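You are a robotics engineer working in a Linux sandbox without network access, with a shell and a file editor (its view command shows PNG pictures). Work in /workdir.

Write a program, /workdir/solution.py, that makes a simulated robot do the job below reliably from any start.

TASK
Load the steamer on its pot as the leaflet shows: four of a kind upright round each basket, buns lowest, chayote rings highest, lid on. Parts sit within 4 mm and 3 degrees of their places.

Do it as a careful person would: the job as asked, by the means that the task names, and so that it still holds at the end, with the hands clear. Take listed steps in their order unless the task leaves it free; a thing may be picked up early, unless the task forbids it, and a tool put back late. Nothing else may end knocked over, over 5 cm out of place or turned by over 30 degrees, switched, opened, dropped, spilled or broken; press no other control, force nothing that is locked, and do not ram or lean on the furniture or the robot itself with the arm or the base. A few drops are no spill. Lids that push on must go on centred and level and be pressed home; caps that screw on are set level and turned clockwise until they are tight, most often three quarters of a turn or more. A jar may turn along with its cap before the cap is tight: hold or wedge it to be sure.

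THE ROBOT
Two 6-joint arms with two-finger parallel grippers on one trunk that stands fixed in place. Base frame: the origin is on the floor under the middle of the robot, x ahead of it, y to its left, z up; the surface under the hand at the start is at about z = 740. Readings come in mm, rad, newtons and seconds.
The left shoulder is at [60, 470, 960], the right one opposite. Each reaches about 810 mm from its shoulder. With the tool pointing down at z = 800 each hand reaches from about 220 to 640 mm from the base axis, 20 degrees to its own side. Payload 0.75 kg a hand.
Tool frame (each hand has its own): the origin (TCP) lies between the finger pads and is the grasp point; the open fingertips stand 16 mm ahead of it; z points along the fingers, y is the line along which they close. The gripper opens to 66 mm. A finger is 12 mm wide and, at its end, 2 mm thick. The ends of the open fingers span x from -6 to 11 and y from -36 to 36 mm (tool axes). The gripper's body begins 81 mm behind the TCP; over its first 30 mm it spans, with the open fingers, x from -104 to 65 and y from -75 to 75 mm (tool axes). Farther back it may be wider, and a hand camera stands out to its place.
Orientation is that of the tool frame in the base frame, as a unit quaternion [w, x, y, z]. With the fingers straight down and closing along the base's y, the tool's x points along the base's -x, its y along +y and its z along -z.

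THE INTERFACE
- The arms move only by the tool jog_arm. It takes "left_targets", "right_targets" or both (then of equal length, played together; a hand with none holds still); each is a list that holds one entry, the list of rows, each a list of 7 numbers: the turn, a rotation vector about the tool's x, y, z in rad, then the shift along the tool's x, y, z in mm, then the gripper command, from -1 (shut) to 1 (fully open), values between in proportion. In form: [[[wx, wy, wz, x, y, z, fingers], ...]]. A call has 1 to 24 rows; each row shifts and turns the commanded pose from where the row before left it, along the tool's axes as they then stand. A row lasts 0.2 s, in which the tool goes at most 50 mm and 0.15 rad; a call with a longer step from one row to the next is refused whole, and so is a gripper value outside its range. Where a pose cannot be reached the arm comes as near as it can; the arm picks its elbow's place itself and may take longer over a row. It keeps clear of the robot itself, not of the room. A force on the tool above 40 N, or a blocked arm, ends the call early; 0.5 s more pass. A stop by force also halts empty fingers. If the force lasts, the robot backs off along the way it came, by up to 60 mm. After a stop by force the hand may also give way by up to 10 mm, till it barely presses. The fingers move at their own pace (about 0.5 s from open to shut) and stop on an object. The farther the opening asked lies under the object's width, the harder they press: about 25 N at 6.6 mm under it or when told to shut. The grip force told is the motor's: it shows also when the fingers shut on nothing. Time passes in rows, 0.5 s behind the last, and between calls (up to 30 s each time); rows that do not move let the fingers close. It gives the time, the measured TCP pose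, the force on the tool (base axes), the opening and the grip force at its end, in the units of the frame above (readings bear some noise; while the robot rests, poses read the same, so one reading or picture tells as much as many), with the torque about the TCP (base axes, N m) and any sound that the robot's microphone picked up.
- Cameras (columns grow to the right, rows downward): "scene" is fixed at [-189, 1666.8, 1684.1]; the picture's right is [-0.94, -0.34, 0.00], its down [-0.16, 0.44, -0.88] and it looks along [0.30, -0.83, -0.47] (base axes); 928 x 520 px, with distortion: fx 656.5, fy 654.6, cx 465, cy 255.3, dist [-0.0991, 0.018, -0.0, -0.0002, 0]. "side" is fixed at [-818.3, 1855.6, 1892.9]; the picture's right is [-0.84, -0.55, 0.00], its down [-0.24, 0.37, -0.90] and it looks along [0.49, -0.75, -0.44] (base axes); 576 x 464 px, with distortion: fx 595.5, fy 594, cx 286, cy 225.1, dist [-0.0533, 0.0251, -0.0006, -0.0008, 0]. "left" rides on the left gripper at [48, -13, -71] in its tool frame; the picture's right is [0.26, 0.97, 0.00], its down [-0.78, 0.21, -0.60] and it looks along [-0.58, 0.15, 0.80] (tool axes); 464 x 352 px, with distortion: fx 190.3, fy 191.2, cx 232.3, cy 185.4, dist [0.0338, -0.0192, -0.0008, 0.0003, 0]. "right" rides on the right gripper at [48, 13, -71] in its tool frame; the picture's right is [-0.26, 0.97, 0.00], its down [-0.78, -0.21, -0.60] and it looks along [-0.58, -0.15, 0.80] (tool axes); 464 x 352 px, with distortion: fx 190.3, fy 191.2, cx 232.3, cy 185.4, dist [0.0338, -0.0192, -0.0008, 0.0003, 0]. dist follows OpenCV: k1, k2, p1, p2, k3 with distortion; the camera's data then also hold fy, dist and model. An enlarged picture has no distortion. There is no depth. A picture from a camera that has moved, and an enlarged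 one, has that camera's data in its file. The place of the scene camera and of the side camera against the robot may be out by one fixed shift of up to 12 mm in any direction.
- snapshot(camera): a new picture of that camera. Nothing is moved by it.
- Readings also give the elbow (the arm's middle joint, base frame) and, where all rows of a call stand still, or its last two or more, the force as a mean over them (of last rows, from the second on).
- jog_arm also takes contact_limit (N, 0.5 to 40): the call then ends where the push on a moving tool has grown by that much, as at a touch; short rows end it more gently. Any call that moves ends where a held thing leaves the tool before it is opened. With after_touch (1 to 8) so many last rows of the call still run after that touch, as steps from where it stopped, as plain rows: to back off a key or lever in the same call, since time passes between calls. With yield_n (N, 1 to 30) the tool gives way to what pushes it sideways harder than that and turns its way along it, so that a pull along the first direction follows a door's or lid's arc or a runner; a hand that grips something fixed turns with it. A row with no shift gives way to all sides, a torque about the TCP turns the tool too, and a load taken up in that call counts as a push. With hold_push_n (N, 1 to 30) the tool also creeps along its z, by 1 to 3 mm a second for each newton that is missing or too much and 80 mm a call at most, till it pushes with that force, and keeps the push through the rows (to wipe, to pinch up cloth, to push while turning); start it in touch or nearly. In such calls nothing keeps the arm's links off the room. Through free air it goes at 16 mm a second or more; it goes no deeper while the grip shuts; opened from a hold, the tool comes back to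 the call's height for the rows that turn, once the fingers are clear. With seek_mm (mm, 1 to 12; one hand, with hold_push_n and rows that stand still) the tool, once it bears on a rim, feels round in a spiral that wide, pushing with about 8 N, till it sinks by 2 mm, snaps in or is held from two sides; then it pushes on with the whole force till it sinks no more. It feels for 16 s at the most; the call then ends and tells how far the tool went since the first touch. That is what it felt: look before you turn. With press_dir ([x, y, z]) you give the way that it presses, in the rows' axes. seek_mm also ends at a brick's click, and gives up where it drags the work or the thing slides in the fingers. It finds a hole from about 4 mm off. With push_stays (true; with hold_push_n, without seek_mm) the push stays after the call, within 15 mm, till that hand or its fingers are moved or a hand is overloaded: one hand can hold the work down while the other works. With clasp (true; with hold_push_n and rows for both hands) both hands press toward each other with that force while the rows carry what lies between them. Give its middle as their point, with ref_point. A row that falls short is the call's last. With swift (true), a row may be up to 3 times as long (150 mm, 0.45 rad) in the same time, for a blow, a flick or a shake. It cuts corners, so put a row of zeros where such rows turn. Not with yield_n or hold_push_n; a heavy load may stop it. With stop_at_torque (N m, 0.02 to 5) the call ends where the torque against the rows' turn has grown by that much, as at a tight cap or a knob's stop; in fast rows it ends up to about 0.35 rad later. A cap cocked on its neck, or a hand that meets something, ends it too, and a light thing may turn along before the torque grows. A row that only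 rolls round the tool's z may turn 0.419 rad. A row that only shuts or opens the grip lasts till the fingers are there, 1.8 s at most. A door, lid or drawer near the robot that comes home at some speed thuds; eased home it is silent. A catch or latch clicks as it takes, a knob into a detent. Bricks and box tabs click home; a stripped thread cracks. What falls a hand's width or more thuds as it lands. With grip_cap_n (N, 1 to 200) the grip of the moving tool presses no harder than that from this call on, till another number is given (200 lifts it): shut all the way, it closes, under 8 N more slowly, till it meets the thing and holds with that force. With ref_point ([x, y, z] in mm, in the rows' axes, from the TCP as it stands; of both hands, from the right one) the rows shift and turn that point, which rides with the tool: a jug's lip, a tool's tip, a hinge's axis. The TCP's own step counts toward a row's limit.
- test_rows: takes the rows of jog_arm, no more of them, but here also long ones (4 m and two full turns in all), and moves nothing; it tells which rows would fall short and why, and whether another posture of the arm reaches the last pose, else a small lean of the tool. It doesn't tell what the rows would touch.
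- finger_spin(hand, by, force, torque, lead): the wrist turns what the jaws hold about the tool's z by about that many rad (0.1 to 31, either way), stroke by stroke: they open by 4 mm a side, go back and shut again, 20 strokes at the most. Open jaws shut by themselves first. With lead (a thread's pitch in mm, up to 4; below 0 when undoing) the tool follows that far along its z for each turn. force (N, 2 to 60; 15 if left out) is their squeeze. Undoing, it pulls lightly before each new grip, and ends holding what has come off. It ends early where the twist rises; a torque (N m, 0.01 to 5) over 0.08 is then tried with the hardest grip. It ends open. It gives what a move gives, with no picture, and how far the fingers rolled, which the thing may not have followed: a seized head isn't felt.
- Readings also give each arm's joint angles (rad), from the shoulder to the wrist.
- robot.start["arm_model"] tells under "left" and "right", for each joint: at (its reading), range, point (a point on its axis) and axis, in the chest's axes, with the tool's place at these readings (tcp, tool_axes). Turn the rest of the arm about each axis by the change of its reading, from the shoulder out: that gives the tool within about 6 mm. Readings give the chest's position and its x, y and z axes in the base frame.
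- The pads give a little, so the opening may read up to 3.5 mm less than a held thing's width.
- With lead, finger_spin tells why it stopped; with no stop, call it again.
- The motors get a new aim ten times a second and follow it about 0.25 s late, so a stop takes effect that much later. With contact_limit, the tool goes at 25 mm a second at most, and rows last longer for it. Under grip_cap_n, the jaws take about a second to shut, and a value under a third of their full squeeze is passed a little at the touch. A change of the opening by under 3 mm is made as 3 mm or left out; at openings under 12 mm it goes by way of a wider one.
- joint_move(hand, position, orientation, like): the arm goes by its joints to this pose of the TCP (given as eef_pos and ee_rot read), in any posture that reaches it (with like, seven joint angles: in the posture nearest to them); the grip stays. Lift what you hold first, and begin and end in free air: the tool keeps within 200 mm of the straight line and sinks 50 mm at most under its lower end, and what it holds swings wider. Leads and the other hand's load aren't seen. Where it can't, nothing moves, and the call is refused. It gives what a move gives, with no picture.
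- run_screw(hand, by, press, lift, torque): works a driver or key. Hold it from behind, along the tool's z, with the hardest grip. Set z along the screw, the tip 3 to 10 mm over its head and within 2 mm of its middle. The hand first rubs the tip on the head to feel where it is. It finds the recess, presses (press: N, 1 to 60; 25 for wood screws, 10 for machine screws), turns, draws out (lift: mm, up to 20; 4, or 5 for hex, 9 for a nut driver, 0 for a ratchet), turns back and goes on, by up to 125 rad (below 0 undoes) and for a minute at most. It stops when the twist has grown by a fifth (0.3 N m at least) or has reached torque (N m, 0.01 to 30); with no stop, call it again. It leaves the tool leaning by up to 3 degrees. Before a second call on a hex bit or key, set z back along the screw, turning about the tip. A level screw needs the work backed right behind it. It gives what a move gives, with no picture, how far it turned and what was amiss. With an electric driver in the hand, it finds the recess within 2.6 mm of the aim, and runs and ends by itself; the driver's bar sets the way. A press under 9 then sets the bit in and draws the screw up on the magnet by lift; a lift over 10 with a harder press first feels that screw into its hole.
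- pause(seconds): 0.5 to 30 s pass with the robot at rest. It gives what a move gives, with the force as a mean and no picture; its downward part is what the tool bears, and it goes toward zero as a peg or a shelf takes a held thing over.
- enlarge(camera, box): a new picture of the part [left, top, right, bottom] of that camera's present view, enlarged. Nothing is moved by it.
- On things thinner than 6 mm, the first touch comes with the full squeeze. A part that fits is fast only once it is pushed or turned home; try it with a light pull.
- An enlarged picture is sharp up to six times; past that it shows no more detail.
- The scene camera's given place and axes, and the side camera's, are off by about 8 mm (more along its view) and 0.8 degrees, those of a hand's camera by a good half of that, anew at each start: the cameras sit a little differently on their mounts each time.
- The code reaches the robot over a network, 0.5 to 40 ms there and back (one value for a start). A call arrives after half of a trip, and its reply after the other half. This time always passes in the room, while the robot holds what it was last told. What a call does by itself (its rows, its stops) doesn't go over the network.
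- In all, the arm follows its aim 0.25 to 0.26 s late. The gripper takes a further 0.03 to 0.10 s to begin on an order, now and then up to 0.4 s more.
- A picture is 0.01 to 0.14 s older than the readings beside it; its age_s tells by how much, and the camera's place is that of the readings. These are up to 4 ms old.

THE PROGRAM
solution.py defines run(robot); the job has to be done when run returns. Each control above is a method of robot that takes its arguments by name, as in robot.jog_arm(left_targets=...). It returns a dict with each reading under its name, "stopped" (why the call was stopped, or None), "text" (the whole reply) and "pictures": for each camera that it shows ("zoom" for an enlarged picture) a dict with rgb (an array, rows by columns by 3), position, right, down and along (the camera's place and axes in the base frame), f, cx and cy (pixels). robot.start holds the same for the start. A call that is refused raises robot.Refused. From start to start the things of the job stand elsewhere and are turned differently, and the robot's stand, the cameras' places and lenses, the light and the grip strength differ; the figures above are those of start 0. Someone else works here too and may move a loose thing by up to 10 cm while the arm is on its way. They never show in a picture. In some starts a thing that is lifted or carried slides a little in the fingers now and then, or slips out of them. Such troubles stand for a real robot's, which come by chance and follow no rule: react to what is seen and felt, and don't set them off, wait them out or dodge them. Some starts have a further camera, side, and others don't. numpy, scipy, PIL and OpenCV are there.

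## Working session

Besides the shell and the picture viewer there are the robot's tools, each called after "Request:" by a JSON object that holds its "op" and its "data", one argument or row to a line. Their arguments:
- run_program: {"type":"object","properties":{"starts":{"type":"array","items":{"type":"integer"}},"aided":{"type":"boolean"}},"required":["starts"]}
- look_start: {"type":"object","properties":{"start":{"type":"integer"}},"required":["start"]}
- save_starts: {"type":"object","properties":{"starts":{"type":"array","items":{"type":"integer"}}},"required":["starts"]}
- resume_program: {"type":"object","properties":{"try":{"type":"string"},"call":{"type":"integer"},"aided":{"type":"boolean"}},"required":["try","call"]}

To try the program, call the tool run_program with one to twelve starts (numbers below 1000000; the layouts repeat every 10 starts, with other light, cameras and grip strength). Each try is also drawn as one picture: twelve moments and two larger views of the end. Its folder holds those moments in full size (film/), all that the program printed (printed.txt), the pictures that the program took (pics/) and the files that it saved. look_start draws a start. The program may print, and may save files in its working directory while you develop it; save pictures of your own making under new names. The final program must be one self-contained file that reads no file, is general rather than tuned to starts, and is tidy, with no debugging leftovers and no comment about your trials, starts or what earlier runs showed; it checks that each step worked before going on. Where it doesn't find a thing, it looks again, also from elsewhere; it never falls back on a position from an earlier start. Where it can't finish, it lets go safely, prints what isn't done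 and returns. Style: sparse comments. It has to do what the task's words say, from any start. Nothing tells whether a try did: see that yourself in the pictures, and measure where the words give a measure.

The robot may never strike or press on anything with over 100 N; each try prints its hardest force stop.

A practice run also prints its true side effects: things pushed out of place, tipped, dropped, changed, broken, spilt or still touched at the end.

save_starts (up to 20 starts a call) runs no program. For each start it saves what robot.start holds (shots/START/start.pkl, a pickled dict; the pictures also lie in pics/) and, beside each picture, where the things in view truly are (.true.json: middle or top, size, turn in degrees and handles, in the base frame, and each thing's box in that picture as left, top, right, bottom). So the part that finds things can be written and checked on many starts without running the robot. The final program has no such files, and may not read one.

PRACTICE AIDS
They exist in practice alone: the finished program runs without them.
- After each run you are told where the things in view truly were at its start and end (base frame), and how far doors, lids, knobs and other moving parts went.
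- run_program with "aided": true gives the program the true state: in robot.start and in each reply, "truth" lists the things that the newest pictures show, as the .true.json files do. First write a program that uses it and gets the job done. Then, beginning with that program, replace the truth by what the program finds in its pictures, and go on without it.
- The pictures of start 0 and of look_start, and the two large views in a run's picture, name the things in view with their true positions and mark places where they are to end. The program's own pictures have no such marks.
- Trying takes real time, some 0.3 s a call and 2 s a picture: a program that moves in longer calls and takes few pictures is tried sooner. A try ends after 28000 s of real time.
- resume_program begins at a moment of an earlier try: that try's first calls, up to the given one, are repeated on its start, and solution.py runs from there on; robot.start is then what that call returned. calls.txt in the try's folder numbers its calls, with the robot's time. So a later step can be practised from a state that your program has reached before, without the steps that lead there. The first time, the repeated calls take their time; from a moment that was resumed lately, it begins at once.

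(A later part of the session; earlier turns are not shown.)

```bash
cd /workdir; cat src/f_scene.py
```

```text
# ---------------------------------------------------------------- the table and what is on it

def posts_of(thing):
    if thing.kind == 'pot':
        return [Post(thing.at, 78)] + [Post(thing.at + side * 82 * thing.axes[:, 0] - 12 * UP, 31) for side in (-1, 1)]
    if thing.kind == 'basket':
        return [Post(thing.at + 75 * thing.tilt * UP, 76)]
    if thing.kind == 'lid':
        return [Post(thing.at + 75 * thing.tilt * UP, 76), Post(thing.at + 22 * UP, 13)]
    return [Post(thing.at + 14 * UP, FOODS[thing.kind].width / 2 + 1 + 5 * np.sin(thing.tilt))]


def apart(a, b):
    return norm((a - b)[..., :2])


def spread_out(joints, count):
    """Indices of postures that differ widely, in an order with short steps."""
    joints = joints * [2, 2, 1.5, 1.5, 1.5, 0.6]
    chosen = [norm(joints - joints.mean(0)).argmin()]
    while len(chosen) < count:
        chosen.append(norm(joints[:, None] - joints[chosen]).min(1).argmax())
    tour = [chosen.pop(0)]
    while chosen:
        tour.append(chosen.pop(norm(joints[chosen] - joints[tour[-1]]).argmin()))
    return tour


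def surroundings(thing):
    return thing.at + 42 * np.vstack([np.eye(3), -np.eye(3)]) if thing.kind in FOODS else circle(thing.at, 97)


class Scene:
    """Keeps track of the things, and finds them with the hand cameras."""

    def __init__(self, robot):
        self.robot = robot
        self.arms = self.left, self.right = Arm(robot, 'left'), Arm(robot, 'right')
        self.stack, self.loose, self.served = [], [], []
        self.leaflet = Post(np.array([850.0, 50.0, 1000.0]), 150)
        self.unexplored = [Post(np.array([500.0, 0.0, TABLE + 85]), 900)]
        self.front, self.ground, self.room = 0.0, np.zeros((0, 3)), np.zeros(0)
        self.setbacks, self.chance = 0, np.random.default_rng(0)
        self.watched_from, self.unsure = [], False

    def posts(self, *but):
        things = [thing for thing in self.stack + self.loose if thing not in but]
        return [self.leaflet] + self.unexplored + [post for thing in things for post in posts_of(thing)]

    def vary(self, ratings):
        """Blurs the ratings after a setback, so that the next attempt goes another way."""
        return ratings + 0.4 * min(self.setbacks, 4) * self.chance.random(np.shape(ratings))

    def other(self, arm):
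        return self.left if arm is self.right else self.right

    def nearer_arm(self, point):
        return min(self.arms, key=lambda arm: apart(arm.shoulder, point))

    def park(self, arm):
        p = arm.shoulder + [300, -20 * np.sign(arm.shoulder[1]), 70]
        if norm(arm.pose()[0] - p) > 30:
            arm.travel(p, tool_axes(0.0), self.posts())

    def move(self, arm, p, R, speed=1.0, gap=110):
        """Takes an arm to a pose, after getting the other one out of the way."""
        other = self.other(arm)
        if not other.held and arm.gap_to(other.body(*other.pose()), p, R) < gap:
            self.park(other)
        arm.travel(p, R, self.posts(), speed)

    def aim_at(self, arm, target, distance, elevation=1.4, away_from=(), clear_of=None):
        """Brings the camera to about that distance and elevation, on another side than the places away_from."""
        p, R, eye = arm.viewpoints(target, distance * np.array([1, 1.15, 1.35, 1.6, 2]), degrees(-40, 60, 5), self.posts())
        if not len(p):
            raise Trouble(f'the {arm.side} camera cannot be brought to look at {target.round()}')
        ways = unit(eye - target)
        sight = target + (eye - target)[:, None] * np.linspace(0.25, 1, 8)[:, None]
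        cost = (0.25 * arm.effort(p, R) + 3 * np.log(norm(eye - target) / distance) + 3 * np.abs(np.arcsin(ways[:, 2]) - elevation)
                + 25 * (0.53 - ways[:, 2]).clip(0) + 3 * (clearance(sight, self.posts()) < 12))
        backdrop = target[0] - ways[:, 0] / ways[:, 2].clip(0.2) * 35
        cost = self.vary(cost) + 3 * ramp(self.front - backdrop, -25, 15)
        for place in away_from:
            cost += 4 * np.clip(ways @ unit(place - target) - 0.6, 0, 1)
        if clear_of is not None:
            cost += 10 * ramp(-arm.gap_to(clear_of, p, R), -75, -45)
            cost += 2 * ramp(-norm(sight[:, 1:, None] - clear_of[::5]).min((1, 2)), -70, -20)
        arm.preset_fingers(66)
        self.move(arm, p[cost.argmin()], R[cost.argmin()])

    def tour(self, arm, target, distances, count):
        p, R, _ = arm.viewpoints(target, distances, degrees(-30, 30, 10), self.posts())
        for i in spread_out(arm.model.joints(p, R), count) if len(p) else []:
            self.move(arm, p[i], R[i])
            yield arm.look()

    def note(self, thing):
        """Enters a loose thing, or moves the one known near there."""
        known = [other for other in self.loose
                 if other.kind == thing.kind and apart(other.at, thing.at) < (28 if thing.kind in FOODS else 110)]
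        if known:
            known[0].at, known[0].axes = thing.at, thing.axes
        else:
            self.loose.append(thing)
        return known[0] if known else thing

    def in_the_open(self, view, point):
        """Whether the view shows the table round a point, steeply and past the stack."""
        sight = point + (view.at - point) * np.linspace(0.05, 1, 20)[:, None]
        return (view.steepness(point) > 0.62 and norm(view.at - point) < 480
                and clearance(sight, [self.leaflet, Post(self.stack[-1].at, 78)], 0) > 12)

    def notice_food(self, view, centre, half, but=None):
        centre = at_height(centre, MAT + 12)
        due = [piece for piece in self.loose if piece.kind in FOODS and piece is not but and apart(piece.at, centre) < half
               and self.in_the_open(view, piece.at) and view.sees(circle(piece.at, 30, 8)).all()]
        seen = [but] if but else []
        for guess in itertools.chain(spot_food(view, centre, half, self.front), due):
            if self.in_the_open(view, guess.at) and all(apart(guess.at, other.at) > 28 for other in seen):
                piece = food_in([view], guess, 14, least=0.45 if guess in due else 0.58)
                if piece and all(apart(piece.at, other.at) > (28 if other.kind in FOODS else 85) for other in seen + self.ware()):
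                    seen.append(self.note(Thing(piece.kind, piece.at, np.eye(3))))
        self.loose[:] = [thing for thing in self.loose if thing in seen or thing not in due]

    def notice_ware(self, view, centre, half):
        found = [basket for basket, _ in baskets_in(view, at_height(centre, MAT + BASKET_HEIGHT), half)]
        for thing in found + lids_in(view, at_height(centre, MAT + LID_PITCH + 8), half):
            if apart(thing.at, self.stack[-1].at) > 130:
                self.note(thing)

    def ware(self):
        return [thing for thing in self.stack + self.loose if thing.kind not in FOODS]

    def lookouts(self, kind):
        """Places to look at, in the order in which things of this kind are likely there."""
        x, y = self.leaflet.top[0] - 330, self.leaflet.top[1]
        near = [(-110, 190), (110, 200), (110, 430), (-110, 430)]
        side = -1 if kind in FOODS else 1
        further = [(-190, side * dy) for dy in (0, 230, 460)] + [(170, 0), (0, side * 600)]
        places = [(dx, side * dy) for dx, dy in near] + further + [(dx, -side * dy) for dx, dy in near]
        return [np.array([x + dx, y + dy, MAT]) for dx, dy in places]

    def look_round(self, place, elevation=1.35):
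        arm = self.nearer_arm(place)
        self.aim_at(arm, place, 280, elevation)
        view = arm.look()
        self.notice_ware(view, place, 280)
        self.notice_food(view, place, 280)

    def search(self, kind):
        """The loose thing of this kind nearest to the robot's middle; looks over the table if none is known."""
        for elevation, place in itertools.product((1.35, 1.0), self.lookouts(kind)):
            known = [thing for thing in self.loose if thing.kind == kind]
            if known:
                return min(known, key=lambda thing: apart(thing.at, self.stack[0].at - [200, 0, 0]))
            self.look_round(place, elevation)
        raise Trouble(f'no {kind} was found')

    def follow_stack(self, seen):
        """Moves the stack along with its top, which was seen here."""
        origin, spin = self.stack[-1].at, wrap(seen.yaw - self.stack[-1].yaw, np.pi)
        R = about(2, spin * (abs(spin) > 0.025 or apart(seen.at, origin) > 8))
        for thing in self.stack + self.served:
            thing.at, thing.axes = seen.at + R @ (thing.at - origin), R @ thing.axes

    def track_stack(self, view, least=22):
        """Corrects the stack's place by a view of its rim; tells whether it is still about there."""
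        top = self.stack[-1]
        seen = ware_in(view, Thing(top.kind, top.at, about(2, top.yaw)), (6, 6, 2, 0.003, 0.003), least)
        if not seen or norm(seen.at - top.at) > 7:
            return False
        self.follow_stack(Thing(top.kind, seen.at, top.axes))
        return True

    def find_stack(self):
        """Measures the stack anew, wherever it has been moved to."""
        top = self.stack[-1]
        arm, eyes, views, seen = self.nearer_arm(top.at + [0, 40, 0]), [], [], None
        unexplored, self.unexplored = self.unexplored, self.unexplored + [Post(top.at, 185)]
        try:
            for shift in (0, 0, 90, -90):
                self.aim_at(arm, top.at + [0, shift, 0], 240, 1.4, eyes)
                view = arm.look()
                eyes.append(view.at)
                rims = find_rims(view, POT_BAND if top.kind == 'pot' else BASKET_BAND, top.at, 190, 0)
                if rims:
                    seen = Thing(top.kind, min((rim.centre for rim in rims), key=lambda at: apart(at, top.at)), top.axes)
                    self.follow_stack(seen)
                    break
        finally:
            self.unexplored = unexplored
        if not seen:
            raise Trouble('the steamer was not found')
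        for _ in range(3 if top.kind == 'pot' else 1):
            self.aim_at(arm, top.at, 210, 1.4, [view.at for view in views])
            views.append(arm.look_closely(circle(top.at, 125)))
            seen = ware_in(views[-1], seen) or seen
        if top.kind == 'pot':
            seen.axes = about(2, handle_yaw(views, seen.at)[0])
        self.follow_stack(seen)


# ---------------------------------------------------------------- first look round

def pot_yaw(mark):
    steep = [sighting.view for sighting in mark.sightings if sighting.view.steepness(mark.at) > 0.7]
    return handle_yaw(steep, mark.at)[0]


class Survey(Scene):
    """Calibrates both arms on the pot and the baskets, and maps the table."""

    def calibrate_on_pot(self, arm, views, guess):
        """Looks at the pot in many postures; gives its marks, of which the last shows where it stands."""
        marks, covariance = [], np.eye(len(ArmModel.SPREAD))

        def take_in(view):
            unsure = min(2 * uncertainty(arm.model, covariance, view.q)[0], 0.08)
            view.place(2 + 30 * unsure)
            for sighting in find_rims(view, POT_BAND, guess, 300, unsure):
                if view.steepness(sighting.centre) > 0.5:
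                    enter_sighting(marks, 'pot', sighting, (100, 100, 0.01), 12 + 900 * unsure)
            return adjust(arm.model, marks) if any(mark.sightings for mark in marks) else covariance

        covariance = take_in(views[0])
        for shift in (0, 130, -130):
            if not marks:
                self.aim_at(arm, guess + [0, shift, 0], 280)
                views.append(arm.look())
                covariance = take_in(views[-1])
        if not marks:
            raise Trouble('the pot was not found')
        if not self.stack:
            self.leaflet = Post(at_height(marks[-1].at + [330, 0, 0], 1000), 150)
        for view in self.tour(arm, marks[-1].at, (185, 230, 290), 8):
            views.append(view)
            covariance = take_in(view)
        for mark in marks:
            mark.sightings = []
        for view in views:
            covariance = take_in(view)
        marks = sorted((mark for mark in marks if len(mark.sightings) > 1), key=lambda mark: views.index(mark.sightings[-1].view))
        if not marks:
            raise Trouble('the pot was not seen well enough')
        return marks

    def calibrate_on_baskets(self, arm, views, marks, further):
        """Takes in the baskets that the views so far and the further ones show, and then the fingertips."""
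        middle = at_height(self.leaflet.top + [-330, 330, 0], MAT + BASKET_HEIGHT)
        adjust(arm.model, marks)
        for view in itertools.chain(views[:], further):
            if view not in views:
                views.append(view)
            view.place()
            for basket, sighting in baskets_in(view, middle, 330):
                if basket.tilt < 0.045:
                    enter_sighting(marks, 'basket', sighting, (100, 100, 4), 20)
            adjust(arm.model, marks)
        views[0].place()
        adjust(arm.model, marks, finger_edges(views))
        for view in views:
            view.place()

    def views_of(self, arm, places, distance, elevation):
        for place in places:
            self.aim_at(arm, place, distance, elevation)
            yield arm.look()

    def map_table(self, views):
        """Notes the food, and the points of bare table and of the food's mat with the flat room round each."""
        centre, votes, counts = at_height(self.stack[0].at, TABLE), 0, 0
        for view in views:
            for thing in self.ware():
                view.hide(thing.hull())
            points, pixels, seen = view.plan_view(centre, 300, 4.0)
            votes, counts = votes + seen * sample(view.wood().astype(np.float32), pixels), counts + seen
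        bare = (votes > 0.5 * counts) | (apart(points, centre) < 82)
        bare = cv2.morphologyEx(np.uint8(bare), cv2.MORPH_CLOSE, np.uint8(disc(0, 16, 4) > 0))
        room = 4 * cv2.distanceTransform(np.pad(bare, 1), cv2.DIST_L2, 5)[1:-1, 1:-1]
        self.front = points[room > 12][:, 0].min() - 14
        for view in views[-4:]:
            self.notice_food(view, centre - [0, 320, 0], 340)
        mat, pieces = 0 * bare, [(thing.at - points[0, 0])[1::-1] / 4 for thing in self.loose if thing.kind in FOODS]
        if pieces:
            cv2.fillConvexPoly(mat, cv2.convexHull(np.int32(pieces)), 1)
        room += 4 * cv2.distanceTransform(1 - bare, cv2.DIST_L2, 5) * mat
        points[bare == 0, 2] = MAT
        self.ground, self.room = points[room > 0], room[room > 0]

    def survey(self):
        self.stack, self.loose = [], []
        self.park(self.right)
        lefts = [self.left.view_of(self.robot.start['pictures']['left'])]
        marks = self.calibrate_on_pot(self.left, lefts, np.array([480.0, 60.0, POT_RIM]))
        pot = marks[-1]
        middle = at_height(pot.at + [0, 330, 0], MAT + BASKET_HEIGHT)
        self.calibrate_on_baskets(self.left, lefts, marks, self.tour(self.left, middle, (250, 300, 350), 6))
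        self.stack = [Thing('pot', pot.at, about(2, pot_yaw(pot)))]
        for view in lefts[-6:]:
            self.notice_ware(view, middle, 330)
        self.park(self.left)

        rights = [self.right.view_of(self.robot.start['pictures']['right'])]
        shared = [Mark('basket', mark.at, (0.5, 0.5, 0.5)) for mark in marks if mark.kind == 'basket' and len(mark.sightings) > 2]
        marks = self.calibrate_on_pot(self.right, rights, pot.at)
        unmoved = [mark for mark in marks if norm(mark.at - pot.at) < 30]
        for mark in unmoved:
            mark.at, mark.loose = pot.at, (0.3, 0.3, 0.01)
        nearest = sorted((mark.at for mark in shared), key=lambda at: apart(at, self.right.shoulder))[:1]
        further = itertools.chain(self.views_of(self.right, nearest, 260, 0.9),
                                  self.views_of(self.right, self.lookouts('bun')[:4], 300, 1.35))
        self.calibrate_on_baskets(self.right, rights, marks + shared, further)
        if unmoved:
            self.right.model.swing(pot.at, wrap(self.stack[0].yaw - pot_yaw(unmoved[0]), np.pi).clip(-0.04, 0.04))
            for view in rights:
                view.place()
        self.map_table(lefts + rights)
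        self.unexplored = [Post(np.array([500.0, 0.0, MAT]), 900)]
        self.log('cal', self.left.model.errors, self.right.model.errors)
        self.log('world', self.stack, self.loose, (self.ground, self.room))
        if marks[-1] not in unmoved:
            self.find_stack()
```

```bash
cd /workdir; cat src/g_ware.py
```

```text
# ---------------------------------------------------------------- taking and leaving

def ease(arm, p, R, width, posts, own, rise, ground=TABLE):
    """Rates poses by the room round the hand and by how well the arm reaches them; own is what it grips."""
    q = arm.model.joints(p, R)
    good = arm.reaches(p, R, -0.06) & arm.reaches(p + rise * UP, R, -0.07) & (p[..., 0] > 195)
    rating = np.full(good.shape, -99.0)
    if good.any():
        p, R, q = p[good], R[good], q[good]
        near = [post for post in posts if apart(p, post.top).min() < post.radius + 220 and post.top[2] > MAT]
        fingers, housing = gripper_points(width)
        room = np.min([clearance(carried(p, R, fingers), near, ground - 2), clearance(carried(p, R, housing), near + own, MAT) - 5,
                       clearance(arm.forearm(q), posts + own) - 30], 0)
        strain = 8 * (0.65 + ELBOW_STRAIGHT - q[:, 2]).clip(0) + 25 * (0.03 - joint_margin(q)).clip(0)
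        rating[good] = np.interp(room, [-20, 0.5, 5, 20], [-80, 0.5, 5.25, 6]) - strain - 1.2 * np.arccos(-R[:, 2, 2].clip(-1, 1))
    return rating


def joint_rating(taking, setting):
    return np.minimum(taking, setting) + 0.2 * (taking + setting)


def wall_grips(radius):
    around, flip, lean = grid(degrees(0, 350, 10), (-1, 1), degrees(-30, 40, 10))
    R = tool_axes(around + flip * np.pi / 2, lean)
    return Grip(radius * heading(around) - 27 * UP - R @ FINGERTIP, R)


def knob_grips():
    yaw, lean = grid(degrees(0, 350, 10), degrees(-20, 50, 5))
    R = tool_axes(yaw, lean)
    return Grip((KNOB_HEIGHT - 4) * UP - R @ (PAD - [0, 0, 3]), R)


class Handler(Survey):

    def lose(self, thing, why):
        for things in (self.loose, self.served):
            if thing in things:
                things.remove(thing)
        raise Trouble(f'a {thing.kind} {why}')

    def seek(self, thing, look):
        """Gives a thing up if a look shows a new one of its kind, which is then taken to be it."""
        self.loose.remove(thing)
        known = self.loose[:]
        look()
        if any(other.kind == thing.kind and other not in known for other in self.loose):
            raise Trouble(f'a {thing.kind} has been moved')
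        self.loose.append(thing)

    def take(self, arm, thing, p, R, opening, rise):
        """Hovers over a thing, corrects the grip at p, R by a last look, and shuts the fingers on it."""
        food = FOODS.get(thing.kind)
        arm.preset_fingers(opening)
        for _ in range(2):
            self.move(arm, p + rise * UP, R, gap=110 if food else 35)
            if food:
                seen = food_in([arm.look_closely(surroundings(thing))], thing, 15, np.diag([0.02, 0.02, 2.0]), 150,
                               0.35 if thing in self.served else 0.5)
            else:
                seen = ware_in(arm.look(), thing, (6, 6, 1, 0.004, 0.004), 10)
            self.log('hover', arm.side, thing, seen)
            if not seen or norm(seen.at - thing.at) > 15 or seen.tilt > thing.tilt + 0.5:
                raise Trouble(f'a {thing.kind} is not where it was')
            shift = seen.at - thing.at
            p, thing.at = p + shift, seen.at
            if norm(shift) < 6:
                break
        miss = arm.lower(p, R, PAD, 1.3, *((1.5, 1.5) if food or thing.kind == 'lid' else (3, 3)))
        self.log('down', miss)
        if norm(miss) > 6:
            raise Trouble(f'the hand did not get down to a {thing.kind}')
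        arm.set_fingers(0, 3.5 if food else 200)
        p, R = arm.pose()
        if food:
            thing.at = thing.at - R[:, 1] * (R[:, 1] @ (thing.at - p))
        self.log('shut', thing.kind, arm.width)
        if not grips_well(arm, thing):
            arm.set_fingers(opening)
            raise Trouble(f'the fingers missed a {thing.kind}')
        arm.hold(thing)
        arm.origin = p, R, opening, rise, self.served if thing in self.served else self.loose
        for things in (self.loose, self.served):
            if thing in things:
                things.remove(thing)

    def leave(self, arm, opening, rise, things):
        """Opens the fingers, lifts the hand, and enters what it held among the things."""
        thing = arm.holding()
        arm.set_fingers(opening)
        arm.let_go()
        things.append(thing)
        arm.rise(rise, 0.3)
        return thing

    def put_back(self, arm):
        p, R, opening, rise, things = arm.origin
        arm.rise(rise)
        self.move(arm, p + rise * UP, R, 0.7)
        arm.lower(p + UP, R, PAD, 2, 2, 2)
        self.leave(arm, opening, rise, things)


def grips_well(arm, thing):
    low, high = {'pot': (2, 12), 'basket': (1.8, 10), 'lid': (12, 24)}.get(thing.kind, (20, 47))
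    return low < arm.width < high


# ---------------------------------------------------------------- baskets and lid

class Stacker(Handler):
    """The left hand stacks, while the right camera watches."""

    def examine_ware(self, arm, thing):
        eyes = []
        for _ in range(2):
            self.aim_at(arm, thing.at, 200, 1.3, eyes)
            view = arm.look_closely(surroundings(thing))
            eyes.append(view.at)
            seen = ware_in(view, thing)
            if seen:
                thing.at, thing.axes = seen.at, seen.axes
                return
            self.seek(thing, lambda: self.notice_ware(arm.look(), thing.at, 200))
        self.lose(thing, 'is not where it was')

    def place_for(self, kind):
        """Where a basket or the lid is to sit, using its play to stay over the pot."""
        pot, below = self.stack[0], self.stack[-1]
        inward = at_height(pot.at - below.at, 0)
        return below.at + (LID_PITCH if kind == 'lid' else BASKET_PITCH) * UP + inward * min(1, 0.7 / (norm(inward) + 1e-9))

    def plan_stacking(self, arm, thing, opening):
        """The grip, and the thing's axes as it comes down with one edge dipped."""
        grips, place = knob_grips() if thing.kind == 'lid' else wall_grips(72.2), self.place_for(thing.kind)
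        options = about(2, self.stack[0].yaw + degrees(0, 270, 90 if thing.kind == 'lid' else 180))
        posts = self.posts(thing)
        taking = ease(arm, *grips.hand(thing.at, thing.axes), opening, posts, [Post(thing.at, 76)], 45)
        setting = np.array([ease(arm, *grips.hand(place, axes), opening, posts, [Post(place, 76)], 35) for axes in options])
        rating = joint_rating(self.vary(taking), setting)
        which, index = np.unravel_index(rating.argmax(), rating.shape)
        self.log('plan', thing.kind, taking[index], setting[which, index], grips[index])
        if rating.max() < -4:
            raise Trouble(f'no grip was found that takes the {thing.kind} to the steamer')
        grip = grips[index]
        dipped = unit(at_height(-grip.p - grip.R @ (FINGERTIP + [8, 0, 0]), 0))
        return grip, options[which] @ turn(DIP * np.cross(UP, dipped))

    def watch(self, arm, eye, thing, with_stack=False):
        """Measures the thing in or under the hand, which may have sagged or slid."""
        view = eye.look_closely(np.concatenate([surroundings(thing), surroundings(self.stack[-1])]))
        p, R = arm.pose()
        for part in gripper_points(arm.width + 6):
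            view.hide(carried(p, R, part))
        pad = p + R @ PAD
        hinge = unit(np.cross(UP, thing.at - pad)) if thing.kind == 'basket' else R[:, 1]
        swings = [np.zeros(3)] + [angle * axis for axis in (hinge, R[:, 1]) for angle in (0.12, -0.12, 0.24)]
        guesses = [Thing(thing.kind, pad + turn(swing) @ (thing.at - pad) - drop * UP, turn(swing) @ thing.axes)
                   for drop in (0, 12) for swing in swings]
        seen = next(filter(None, (ware_in(view, guess) for guess in guesses)), None)
        self.log('watch', thing, seen, self.stack[-1])
        if not seen:
            raise Trouble(f'the {thing.kind} was not seen over the steamer')
        if thing.kind == 'basket' and slats(view, seen.at, seen.axes[:, 2])[1] < 0.03:
            across, contrast = slats(arm.look(), seen.at, seen.axes[:, 2])
            self.log('own', contrast)
            if contrast < 0.03:
                raise Trouble('the slats of the basket were not seen')
            seen.axes = across @ about(2, np.pi * (across[:, 0] @ seen.axes[:, 0] < 0))
        thing.at, thing.axes = seen.at, seen.axes
        if arm.held:
            arm.hold(thing)
        view.hide(thing.hull())
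        if with_stack and not self.track_stack(view, 15):
            raise Trouble('the steamer is not where it was')
        return thing

    def seat(self, arm, eye, axes):
        """Lowers the held thing until its foot is inside the rim below."""
        kind = arm.held.kind
        depth = BASKET_HEIGHT if kind == 'basket' else LID_PITCH + 8
        place = self.place_for(kind)
        p, R = arm.grip.hand(place + 45 * UP + 35 * unit(at_height(arm.shoulder - place, 0)), axes)
        arm.travel(p, R, self.posts(), 0.7)
        self.watch(arm, eye, arm.holding(), True)
        seat = self.place_for(kind) - depth * UP

        def steer(height, *tolerances):
            foot = arm.grip.point - depth * arm.grip.R[2]
            return arm.settle(seat + height * UP, foot, *tolerances, axes=axes @ arm.grip.R)

        def misfit():
            held = self.watch(arm, eye, arm.holding())
            return held.at - depth * held.axes[:, 2] - seat, turn_vector(held.axes @ axes.T)

        for _ in range(6):
            arm.line(*arm.grip.hand(seat + 20 * UP + depth * axes[:, 2], axes), 0.25)
            if norm(misfit()[1]) > 0.03:
                continue
            for _ in range(3):
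                steer(14, 0.7, 1.2, 1.5)
                shift, spin = misfit()
                if norm(shift[:2]) < 1.1 and abs(spin[2]) < 0.016:
                    break
            self.log('over', shift, np.degrees(spin))
            for height, across in ((9, 1.0), (4, 2.0)):
                miss = steer(height, across, 2.5, 1.0, 4)
                self.log('step', miss, arm.reply['left_ft_force'])
            shift, spin = misfit()
            self.log('in', shift, np.degrees(spin), np.degrees(arm.held.tilt))
            if norm(shift[:2]) < 2.6 and shift[2] < 5.8 and arm.held.tilt < 0.075 and abs(spin[2]) < 0.025:
                return
        raise Trouble(f'the {kind} did not go into the rim below')

    def stack_up(self, kind):
        arm, eye = self.left, self.right
        askew = [thing for thing in self.loose if thing.kind == kind and apart(thing.at, self.stack[-1].at) < 60]
        thing, opening = askew[0] if askew else self.search(kind), 38 if kind == 'lid' else 22
        self.examine_ware(arm, thing)
        grip, axes = self.plan_stacking(arm, thing, opening)
        if askew:
            self.park(arm)
        clear_of = arm.body(*grip.hand(self.place_for(kind) + 25 * UP, axes), 10)
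        self.aim_at(eye, self.stack[-1].at + 55 * UP, 240, 0.72, self.watched_from, clear_of)
        self.watched_from.append(eye.model.camera(eye.q)[0])
        if not askew and not self.track_stack(eye.look_closely(surroundings(self.stack[-1]))):
            self.find_stack()
            raise Trouble('the steamer has been moved')
        self.take(arm, thing, *grip.hand(thing.at, thing.axes), opening, 45)
        arm.rise(35 if askew else 85)
        self.seat(arm, eye, axes)
        self.leave(arm, opening, 45, self.loose)
        self.watch(arm, eye, thing)
        off, spin = thing.at - self.place_for(kind), wrap(thing.yaw - self.stack[0].yaw, np.pi / 2)
        self.log('done', kind, off, np.degrees(thing.tilt), np.degrees(spin))
        if abs(off[2]) > 2.5 or thing.tilt > 0.03 or abs(spin) > 0.03 or apart(thing.at, self.stack[0].at) > 3.2:
            raise Trouble(f'the {kind} does not sit right')
        self.loose.remove(thing)
        self.stack.append(Thing(kind, thing.at, about(2, thing.yaw)))
        self.served.clear()
        self.watched_from.clear()

    def shift_pot(self, home):
        """Slides the empty pot over bare table, to where a hand reaches all round it."""
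        pot, points = self.stack[0], self.ground + (POT_RIM - TABLE) * UP
        spans = np.array([apart(points, arm.shoulder) for arm in self.arms])
        cost = (spans.min(0).clip(585) + 0.1 * apart(points, pot.at) + 3 * (spans[0] - 675).clip(0)
                + 20 * (apart(points, home) - 42).clip(0) + 1e4 * ((self.room < 84) | (points[:, 2] > POT_RIM)))
        for thing in self.loose:
            cost += 1e4 * (apart(points, thing.at) < (135 if thing.kind in FOODS else 190))
        if cost.min() > 1e4:
            raise Trouble('there is no room for the pot within reach')
        goal, grips, posts = points[cost.argmin()], wall_grips(73.0), self.posts(pot)
        ratings = [joint_rating(*(ease(arm, *grips.hand(at, pot.axes), 30, posts, [Post(at, 78)], 45) for at in (pot.at, goal)))
                   - 9 * (np.abs(unit(grips.p)[:, 0]) > 0.5) for arm in self.arms]
        which, index = np.unravel_index(self.vary(np.array(ratings)).argmax(), np.shape(ratings))
        self.log('pot', pot, goal, which, ratings[which][index], grips[index])
        if ratings[which][index] < -4:
            raise Trouble('no grip was found for the pot')
        arm = self.arms[which]
        self.take(arm, pot, *grips[index].hand(pot.at, pot.axes), 30, 45)
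        p, R = arm.pose()
        try:
            arm.line(p + at_height(goal - pot.at, 0), R, 0.08)
        finally:
            self.leave(arm, 30, 45, [])
        pot.at, pot.axes = at_height(pot.at, POT_RIM), about(2, pot.yaw)
        self.find_stack()
```

```bash
cd /workdir; cat src/h_food.py src/i_job.py
```

```text
# ---------------------------------------------------------------- serving the food

LEANS, ASLANT = degrees(-45, 60, 5), 0.22
HAND_AXES = tool_axes(*np.meshgrid(degrees(0, 355, 5), LEANS, indexing='ij'))
DROPS = np.array([0.8, 3.0, 6.0, 10.0])


def opening_for(piece):
    return FOODS[piece.kind].width + (7.5 if piece.tilt < ASLANT else 15)


def pads_on(piece):
    """Where the middle of the finger pads is to be."""
    grip, axis = FOODS[piece.kind].grip, piece.axes[:, 2]
    return piece.at + min(grip, grip * max(axis[2], 0)) * axis + 2 * (piece.tilt > ASLANT) * UP


@dataclass
class Options:
    """Poses of a hand and their ratings; on a grid, the hand's lean runs along the last axis of these."""
    rating: np.ndarray
    p: np.ndarray
    R: np.ndarray

    def __getitem__(self, which):
        return Options(self.rating[which], self.p[which], np.broadcast_to(self.R, self.p.shape + (3,))[which])

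    def best_by_lean(self):
        leans = np.arange(len(LEANS))
        return self[np.unravel_index(self.rating.reshape(-1, len(leans)).argmax(0), self.rating.shape[:-1]) + (leans,)]


@dataclass
class Turn:
    """A way to take a piece and put it down; slant is the angle that is left to the axis aimed at."""
    rating: float
    slant: float = np.pi
    arm: Arm = None
    taking: Options = None
    setting: Options = None


class Server(Stacker):
    """Either hand serves; food that it cannot reach is handed on by way of the table."""

    def slots(self, kind):
        pot, top = self.stack[0], self.stack[-1]
        middle = at_height((pot.at + top.at) / 2, top.at[2] - BASKET_DEPTH + FOODS[kind].foot)
        return middle + SLOT_RADIUS * heading(pot.yaw + degrees(45, 315, 90))

    def misfit(self, piece, kind):
        return norm(self.slots(kind) - piece.at).min() + 100 * (piece.kind != kind or piece.tilt > ASLANT)

    def basket_posts(self, pieces, but):
        top = self.stack[-1].at
        return [Post(top, *BASKET_BAND, top[2] - BASKET_DEPTH)] + [posts_of(piece)[0] for piece in pieces if piece is not but]

    def ways_to_take(self, arm, piece):
        p, axis, penalty = pads_on(piece) - HAND_AXES @ PAD, piece.axes[:, 2], 0
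        ground = piece.at[2] - FOODS[piece.kind].extent(-axis[2:])[0]
        if piece in self.served:
            aside, up = (part[:, None, None, None] for part in grid((0, -3.5, 3.5), (0, 3)))
            p = p + aside * np.cross(HAND_AXES[..., 1], UP) + up * UP
            posts, penalty = self.basket_posts(self.served, piece), 0.4 * (np.abs(aside) + up)[..., 0]
        else:
            posts = self.posts(piece)
            if not ((self.room > 24) & (self.ground[:, 2] < MAT) & (apart(self.ground, piece.at) < 8)).any():
                ground = max(ground, MAT)
                p = p + max(MAT + 7 - pads_on(piece)[2], 0) * UP
        skew = np.abs(np.sin(2 * np.arcsin((HAND_AXES[..., 1] @ axis).clip(-1, 1))))
        rating = ease(arm, p, np.broadcast_to(HAND_AXES, p.shape + (3,)), opening_for(piece), posts, [], 50, ground)
        return Options(self.vary(rating - (4 if piece.kind == 'bun' else 9) * skew - penalty), p, HAND_AXES)

    def ways_to_set(self, arm, piece, posts):
        """For each lean, the best pose that lets go of a piece a little over where it is to stand."""
        p = pads_on(piece) + DROPS[:, None, None, None] * UP - HAND_AXES @ PAD
        rating = ease(arm, p, np.broadcast_to(HAND_AXES, p.shape + (3,)), opening_for(piece), posts, [], 50, piece.at[2] - FOODS[piece.kind].foot)
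        return Options(rating - 0.8 * (DROPS - DROPS[0])[:, None, None], p, HAND_AXES).best_by_lean()

    def slot_ratings(self, kind):
        """How well each arm can fill each slot when the other three are full."""
        pieces = [Thing(kind, slot, np.eye(3)) for slot in self.slots(kind)]
        return np.array([[self.ways_to_set(arm, piece, self.basket_posts(pieces, piece)).rating.max() for piece in pieces]
                         for arm in self.arms])

    def spare_spots(self, piece):
        """Free places to put a piece down, beginning with the one that both hands reach best."""
        points = self.ground
        cost = np.max([apart(points, arm.shoulder) for arm in self.arms], 0) + 1e3 * ((points[:, 0] < 225) | (self.room < 28))
        cost += 6 * (55 - self.room).clip(0) + 4 * (160 - apart(points, self.stack[0].at)).clip(0)
        for thing in self.loose:
            if thing is not piece:
                cost += 12 * ((75 if thing.kind in FOODS else 135) - apart(points, thing.at)).clip(0)
        spots = []
        while len(spots) < 5 and cost.min() < 1000:
            spots.append(points[cost.argmin()])
            cost += 1e3 * (apart(points, spots[-1]) < 75)
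        if not spots:
            raise Trouble('there is no room to put food down')
        return spots

    def examine_food(self, piece):
        """Measures a loose piece from the side, and from another side too if it lies askew."""
        arm, eyes, views = self.nearer_arm(piece.at + [0, 50, 0]), [], []
        for _ in range(3):
            self.aim_at(arm, piece.at, 160, 0.9, eyes)
            view = arm.look_closely(surroundings(piece))
            eyes.append(view.at)
            seen = food_in(views + [view], piece, 18, np.diag([0.02, 0.02, 0.15]), 10)
            self.log('examine', arm.side, piece, seen)
            if not seen:
                views.clear()
                self.seek(piece, lambda: self.notice_food(arm.look(), piece.at, 160))
                continue
            piece.at, piece.axes, kind = seen.at, seen.axes, kind_of(view, seen)
            if kind != piece.kind:
                piece.kind = kind
                raise Trouble(f'a {kind} was taken for something else')
            if piece.tilt < 0.15 or views:
                piece.axes = piece.axes if piece.tilt > ASLANT else np.eye(3)
                return self.notice_food(arm.look(), piece.at, 120, piece)
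            views.append(view)
        if not views:
            self.lose(piece, 'is not where it was')

    def look_past(self, arm):
        """A view past the held piece, whose place between the fingers is measured on the way."""
        piece, R, view = arm.holding(), arm.pose()[1], arm.look()
        seen = food_in([view], piece, 8, R.T * [[0.05], [3.0], [1.5]], 300, 0.45)
        self.log('hand', piece, seen, None if not seen else (seen.at - piece.at) @ R)
        if seen and norm(seen.at - piece.at) < 10:
            piece.at = seen.at
            arm.hold(piece)
        view.hide(piece.hull())
        return view

    def best_turn(self, piece, axis, settings):
        """The way that brings a piece nearest to an axis, given each arm's ways to put it down."""
        best, topples = Turn(-np.inf), FOODS[piece.kind].topples
        for arm, setting in zip(self.arms, settings):
            taking = self.ways_to_take(arm, piece)
            taking, setting = taking[taking.rating > -4], setting[setting.rating > -6]
            if taking.rating.size and setting.rating.size:
                slant = np.arccos((piece.axes[:, 2] @ taking.R @ (axis @ setting.R).T).clip(-1, 1))
                rating = joint_rating(taking.rating[:, None], setting.rating) - 12 * slant - 25 * ramp(slant, topples - 0.3, topples + 0.05)
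                i, j = np.unravel_index(rating.argmax(), rating.shape)
                if rating[i, j] > best.rating:
                    best = Turn(rating[i, j], slant[i, j], arm, taking[i], setting[j])
        return best

    def plan_aside(self, piece, spot):
        """Stands a piece up if one move can, and else lays it down pointing the way from which one move can."""
        food = FOODS[piece.kind]
        upright = [self.ways_to_set(arm, Thing(piece.kind, spot + food.foot * UP, np.eye(3)), self.posts(piece)) for arm in self.arms]
        direct = self.best_turn(piece, UP, upright)
        if direct.rating > -5 or piece.tilt < food.topples:
            return direct
        loose, self.loose = self.loose, [thing for thing in self.loose if thing is not piece]
        try:
            at = spot + food.extent(-np.cos([food.lies]))[0] * UP
            lying = [Thing(piece.kind, at, about(2, yaw) @ about(1, food.lies)) for yaw in degrees(0, 330, 30)]
            rating, goal = max(((self.best_turn(goal, UP, upright).rating, goal) for goal in lying), key=lambda pair: pair[0])
            settings = [self.ways_to_take(arm, goal) for arm in self.arms]
        finally:
            self.loose = loose
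        detour = self.best_turn(piece, goal.axes[:, 2], settings)
        detour.rating = min(rating, detour.rating + 15) - 10
        return max(direct, detour, key=lambda plan: plan.rating)

    def set_aside(self, piece):
        """Puts a piece down between the hands, as nearly upright as it can be turned."""
        food, opening, plans = FOODS[piece.kind], opening_for(piece), []
        for spot in self.spare_spots(piece):
            plans.append((self.plan_aside(piece, spot), spot))
            if plans[-1][0].rating > -5:
                break
        plan, spot = max(plans, key=lambda pair: pair[0].rating)
        if not plan.arm:
            raise Trouble(f'no grip was found for a {piece.kind}')
        arm, R = plan.arm, plan.setting.R
        self.log('aside', arm.side, piece, spot, plan.rating, np.degrees([np.arcsin(-plan.taking.R[2, 0]), np.arcsin(-R[2, 0]), plan.slant]))
        self.take(arm, piece, plan.taking.p, plan.taking.R, opening, 50)
        arm.rise(60)
        self.move(arm, plan.setting.p + 50 * UP, R, 0.8)
        self.notice_food(self.look_past(arm), spot, 70)
        if any(apart(thing.at, spot) < 48 for thing in self.loose):
            raise Trouble('the place for putting food down is taken')
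        p = spot + (food.extent(-piece.axes[2:, 2])[0] + DROPS[0]) * UP - R @ arm.grip.point
        arm.lower(at_height(p, max(p[2], plan.setting.p[2] - 1)), R, arm.grip.point, 3, 1.5, 2)
        self.leave(arm, opening, 50, self.loose)
        piece.at, piece.axes = at_height(piece.at, spot[2] + food.foot), np.eye(3)

    def set_in_slot(self, arm, index, p, R):
        """Lowers the held piece to its slot, correcting the pose p, R by sight, and measures it there."""
        piece = arm.held
        lift = (p + R @ PAD - self.slots(piece.kind)[index])[2] - FOODS[piece.kind].grip
        self.move(arm, p + 50 * UP, R, 0.8)
        before = self.stack[-1].at
        if not self.track_stack(self.look_past(arm)):
            self.unsure = True
            raise Trouble('the steamer is not where it was')
        self.log('rim', self.stack[-1].at - before)
        slot = self.slots(piece.kind)[index]
        miss = arm.lower(slot + lift * UP - R @ arm.grip.point, R, arm.grip.point, 0.8, 1.5, 1.0)
        self.log('slot', arm.side, index, miss, arm.holding().at - slot)
        if norm(miss) > 5:
            raise Trouble(f'a {piece.kind} did not get down into the basket')
        self.leave(arm, opening_for(piece), 50, self.served)
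        piece.at, piece.axes = at_height(piece.at, slot[2]), np.eye(3)
        view = arm.look()
        self.track_stack(view)
        self.unsure = not self.measure_served(view, piece)
        self.log('left', piece, self.unsure, piece.at - self.slots(piece.kind)[index])

    def measure_served(self, view, piece):
        """Measures a piece in the top basket; tells whether it was seen."""
        level = self.stack[-1].at[2] - BASKET_DEPTH + FOODS[piece.kind].foot
        seen = food_in([view], Thing(piece.kind, at_height(piece.at, level), np.eye(3)), 12, np.diag([0.02, 0.02, 2.0]), 60, 0.55)
        if seen:
            piece.at, piece.axes = seen.at, seen.axes if seen.tilt > 1.5 * ASLANT else np.eye(3)
        return seen is not None

    def check_basket(self):
        """Looks into the top basket and notes what lies there."""
        top = self.stack[-1]
        arm = self.nearer_arm(top.at)
        self.aim_at(arm, top.at - 20 * UP, 200, 1.45)
        view = arm.look_closely(circle(top.at, 90))
        if not self.track_stack(view):
            self.find_stack()
            raise Trouble('the steamer has been moved')
        found = []
        for piece in self.served + spot_food(view, top.at - 25 * UP, 100):
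            if (all(apart(piece.at, other.at) > 24 for other in found) and apart(piece.at, top.at) < 62
                    and self.measure_served(view, piece) and all(apart(piece.at, other.at) > 24 for other in found)):
                piece.kind = piece.kind if piece in self.served else kind_of(view, piece)
                found.append(piece)
        self.log('check', [self.misfit(piece, piece.kind) for piece in found], *found)
        if len(found) < len(self.served) and not self.setbacks:
            raise Trouble('not all the food was seen in the basket')
        self.served[:], self.unsure = found, False

    def serve(self, kind, piece):
        """Takes a piece to a slot if one hand can do that well, and else to the table between the hands."""
        slots, ratings = self.slots(kind), self.slot_ratings(kind)
        free = [i for i in range(4) if all(apart(other.at, slots[i]) > 33 for other in self.served if other is not piece)]
        if piece.kind != kind or piece.tilt > ASLANT or not free:
            return self.set_aside(piece)
        index = min(free, key=lambda i: ratings[:, i].max() - 100 * (apart(piece.at, slots[i]) < 15))
        direct = piece in self.served or apart(piece.at, self.spare_spots(piece)[0]) < 25
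        plans = []
        for arm, able in zip(self.arms, ratings[:, index]):
            if direct or able > ratings[:, index].max() - 1:
                taking = self.ways_to_take(arm, piece).best_by_lean()
                setting = self.ways_to_set(arm, Thing(kind, slots[index], np.eye(3)), self.basket_posts(self.served, piece))
                rating = joint_rating(taking.rating, setting.rating)
                i = rating.argmax()
                if min(taking.rating[i], setting.rating[i]) > (-5 if direct else min(able - 1.5, 2)):
                    plans.append((rating[i], arm, taking[i], setting[i]))
        if not plans or self.setbacks > 2 and not direct:
            return self.set_aside(piece)
        rating, arm, taking, setting = max(plans, key=lambda plan: plan[0])
        self.log('direct', arm.side, piece, index, [rating, piece in self.served, np.arcsin(-setting.R[2, 0])])
        self.take(arm, piece, taking.p, taking.R, opening_for(piece), 50)
        arm.rise(60)
        self.set_in_slot(arm, index, setting.p, setting.R)


# ---------------------------------------------------------------- the job

class Cook(Server):

    def free_hands(self):
        for arm in self.arms:
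            if arm.held:
                arm.set_fingers(0)
                if grips_well(arm, arm.held):
                    self.put_back(arm)
                else:
                    self.note_fall(arm)
            elif clearance(arm.body(*arm.pose()), self.posts()) < 12:
                arm.set_fingers(max(arm.width, 33 * (arm.fingers + 1)))
                arm.rise(50, 0.3)

    def recover(self, trouble):
        """Gets both hands empty and clear after a step that failed."""
        for _ in range(4):
            try:
                if isinstance(trouble, (Halt, self.robot.Refused)):
                    reply = self.robot.pause(seconds=1.0)
                    for arm in self.arms:
                        arm.note(reply)
                        arm.aim = None
                return self.free_hands()
            except (Trouble, self.robot.Refused) as further:
                self.log('T', len(self.robot.log), 'in recovery', str(further)[:90])
                trouble = further
                self.setbacks += 1
        raise trouble

    def note_fall(self, arm):
        """Enters a thing that has slipped out, at the place under the hand."""
        thing, top = arm.holding(), self.stack[-1]
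        arm.let_go()
        arm.rise(40)
        print(f'A {thing.kind} has slipped out of the {arm.side} hand.')
        if thing.kind in FOODS:
            self.unsure = self.unsure or apart(thing.at, top.at) < 130
            level = MAT + FOODS[thing.kind].foot
        else:
            level = MAT + (BASKET_HEIGHT if thing.kind == 'basket' else LID_PITCH + 8)
        if apart(thing.at, top.at) > 70:
            self.loose.append(Thing(thing.kind, at_height(thing.at, level), about(2, thing.yaw)))
        elif thing.kind not in FOODS:
            self.loose.append(Thing(thing.kind, at_height(thing.at, self.place_for(thing.kind)[2]), about(2, thing.yaw)))

    def attempt(self, step, *arguments):
        """Does a step; after a failure, gets ready for another attempt."""
        try:
            step(*arguments)
        except (Trouble, self.robot.Refused) as trouble:
            self.log('T', len(self.robot.log), str(trouble)[:90])
            self.setbacks += 1
            self.recover(trouble)
            if self.setbacks > 8:
                raise
            return False
        self.setbacks = 0
        return True

    def insist(self, step, *arguments):
        while not self.attempt(step, *arguments):
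            pass

    def bring_pot_into_reach(self, home):
        for _ in range(3):
            pot = self.stack[0]
            self.stack.append(Thing('basket', self.place_for('basket'), pot.axes))
            worst = self.slot_ratings('bun').max(0).min()
            self.stack.pop()
            if worst > -1.3 and apart(pot.at, self.left.shoulder) < 700:
                return
            self.shift_pot(home)

    def serve_next(self, kind, tolerance):
        astray = [piece for piece in self.served if self.misfit(piece, kind) > tolerance]
        piece = max(astray, key=lambda piece: self.vary(self.misfit(piece, kind) / 50)) if astray else self.search(kind)
        if not astray:
            self.examine_food(piece)
        self.serve(kind, piece)

    def fill(self, kind):
        """Serves until a look into the basket shows four pieces in their places."""
        for step in range(45):
            tolerance = min(2.5 + 0.07 * max(step - 14, 0), 3.6)
            full = len(self.served) == 4 and all(self.misfit(piece, kind) < tolerance for piece in self.served)
            if full or self.unsure:
                self.insist(self.check_basket)
                if len(self.served) == 4 and all(self.misfit(piece, kind) < tolerance + 0.2 for piece in self.served):
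                    return
            self.attempt(self.serve_next, kind, tolerance)
        raise Trouble(f'the {kind}s did not get into their places')

    def tidy_up(self):
        """Puts down what is held, and takes both hands away."""
        for step in (self.free_hands, lambda: self.park(self.left), lambda: self.park(self.right)):
            try:
                step()
            except (Trouble, self.robot.Refused):
                pass


def run(robot):
    cook = Cook(robot)
    steps = [('find the pot and the parts', cook.insist, cook.survey),
             ('bring the pot into reach', lambda: cook.insist(cook.bring_pot_into_reach, cook.stack[0].at))]
    for kind in FOODS:
        steps += [(f'put on the basket for the {kind}s', cook.insist, cook.stack_up, 'basket'),
                  (f'set four {kind}s round it', cook.fill, kind)]
    steps.append(('put on the lid', cook.insist, cook.stack_up, 'lid'))
    try:
        while steps:
            _, step, *arguments = steps[0]
            step(*arguments)
            steps.pop(0)
        print('The steamer is loaded.')
    except (Trouble, robot.Refused) as trouble:
        print(f'Stopped because {trouble}. Not done: ' + '; '.join(step[0] for step in steps) + '.')
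    cook.tidy_up()
```

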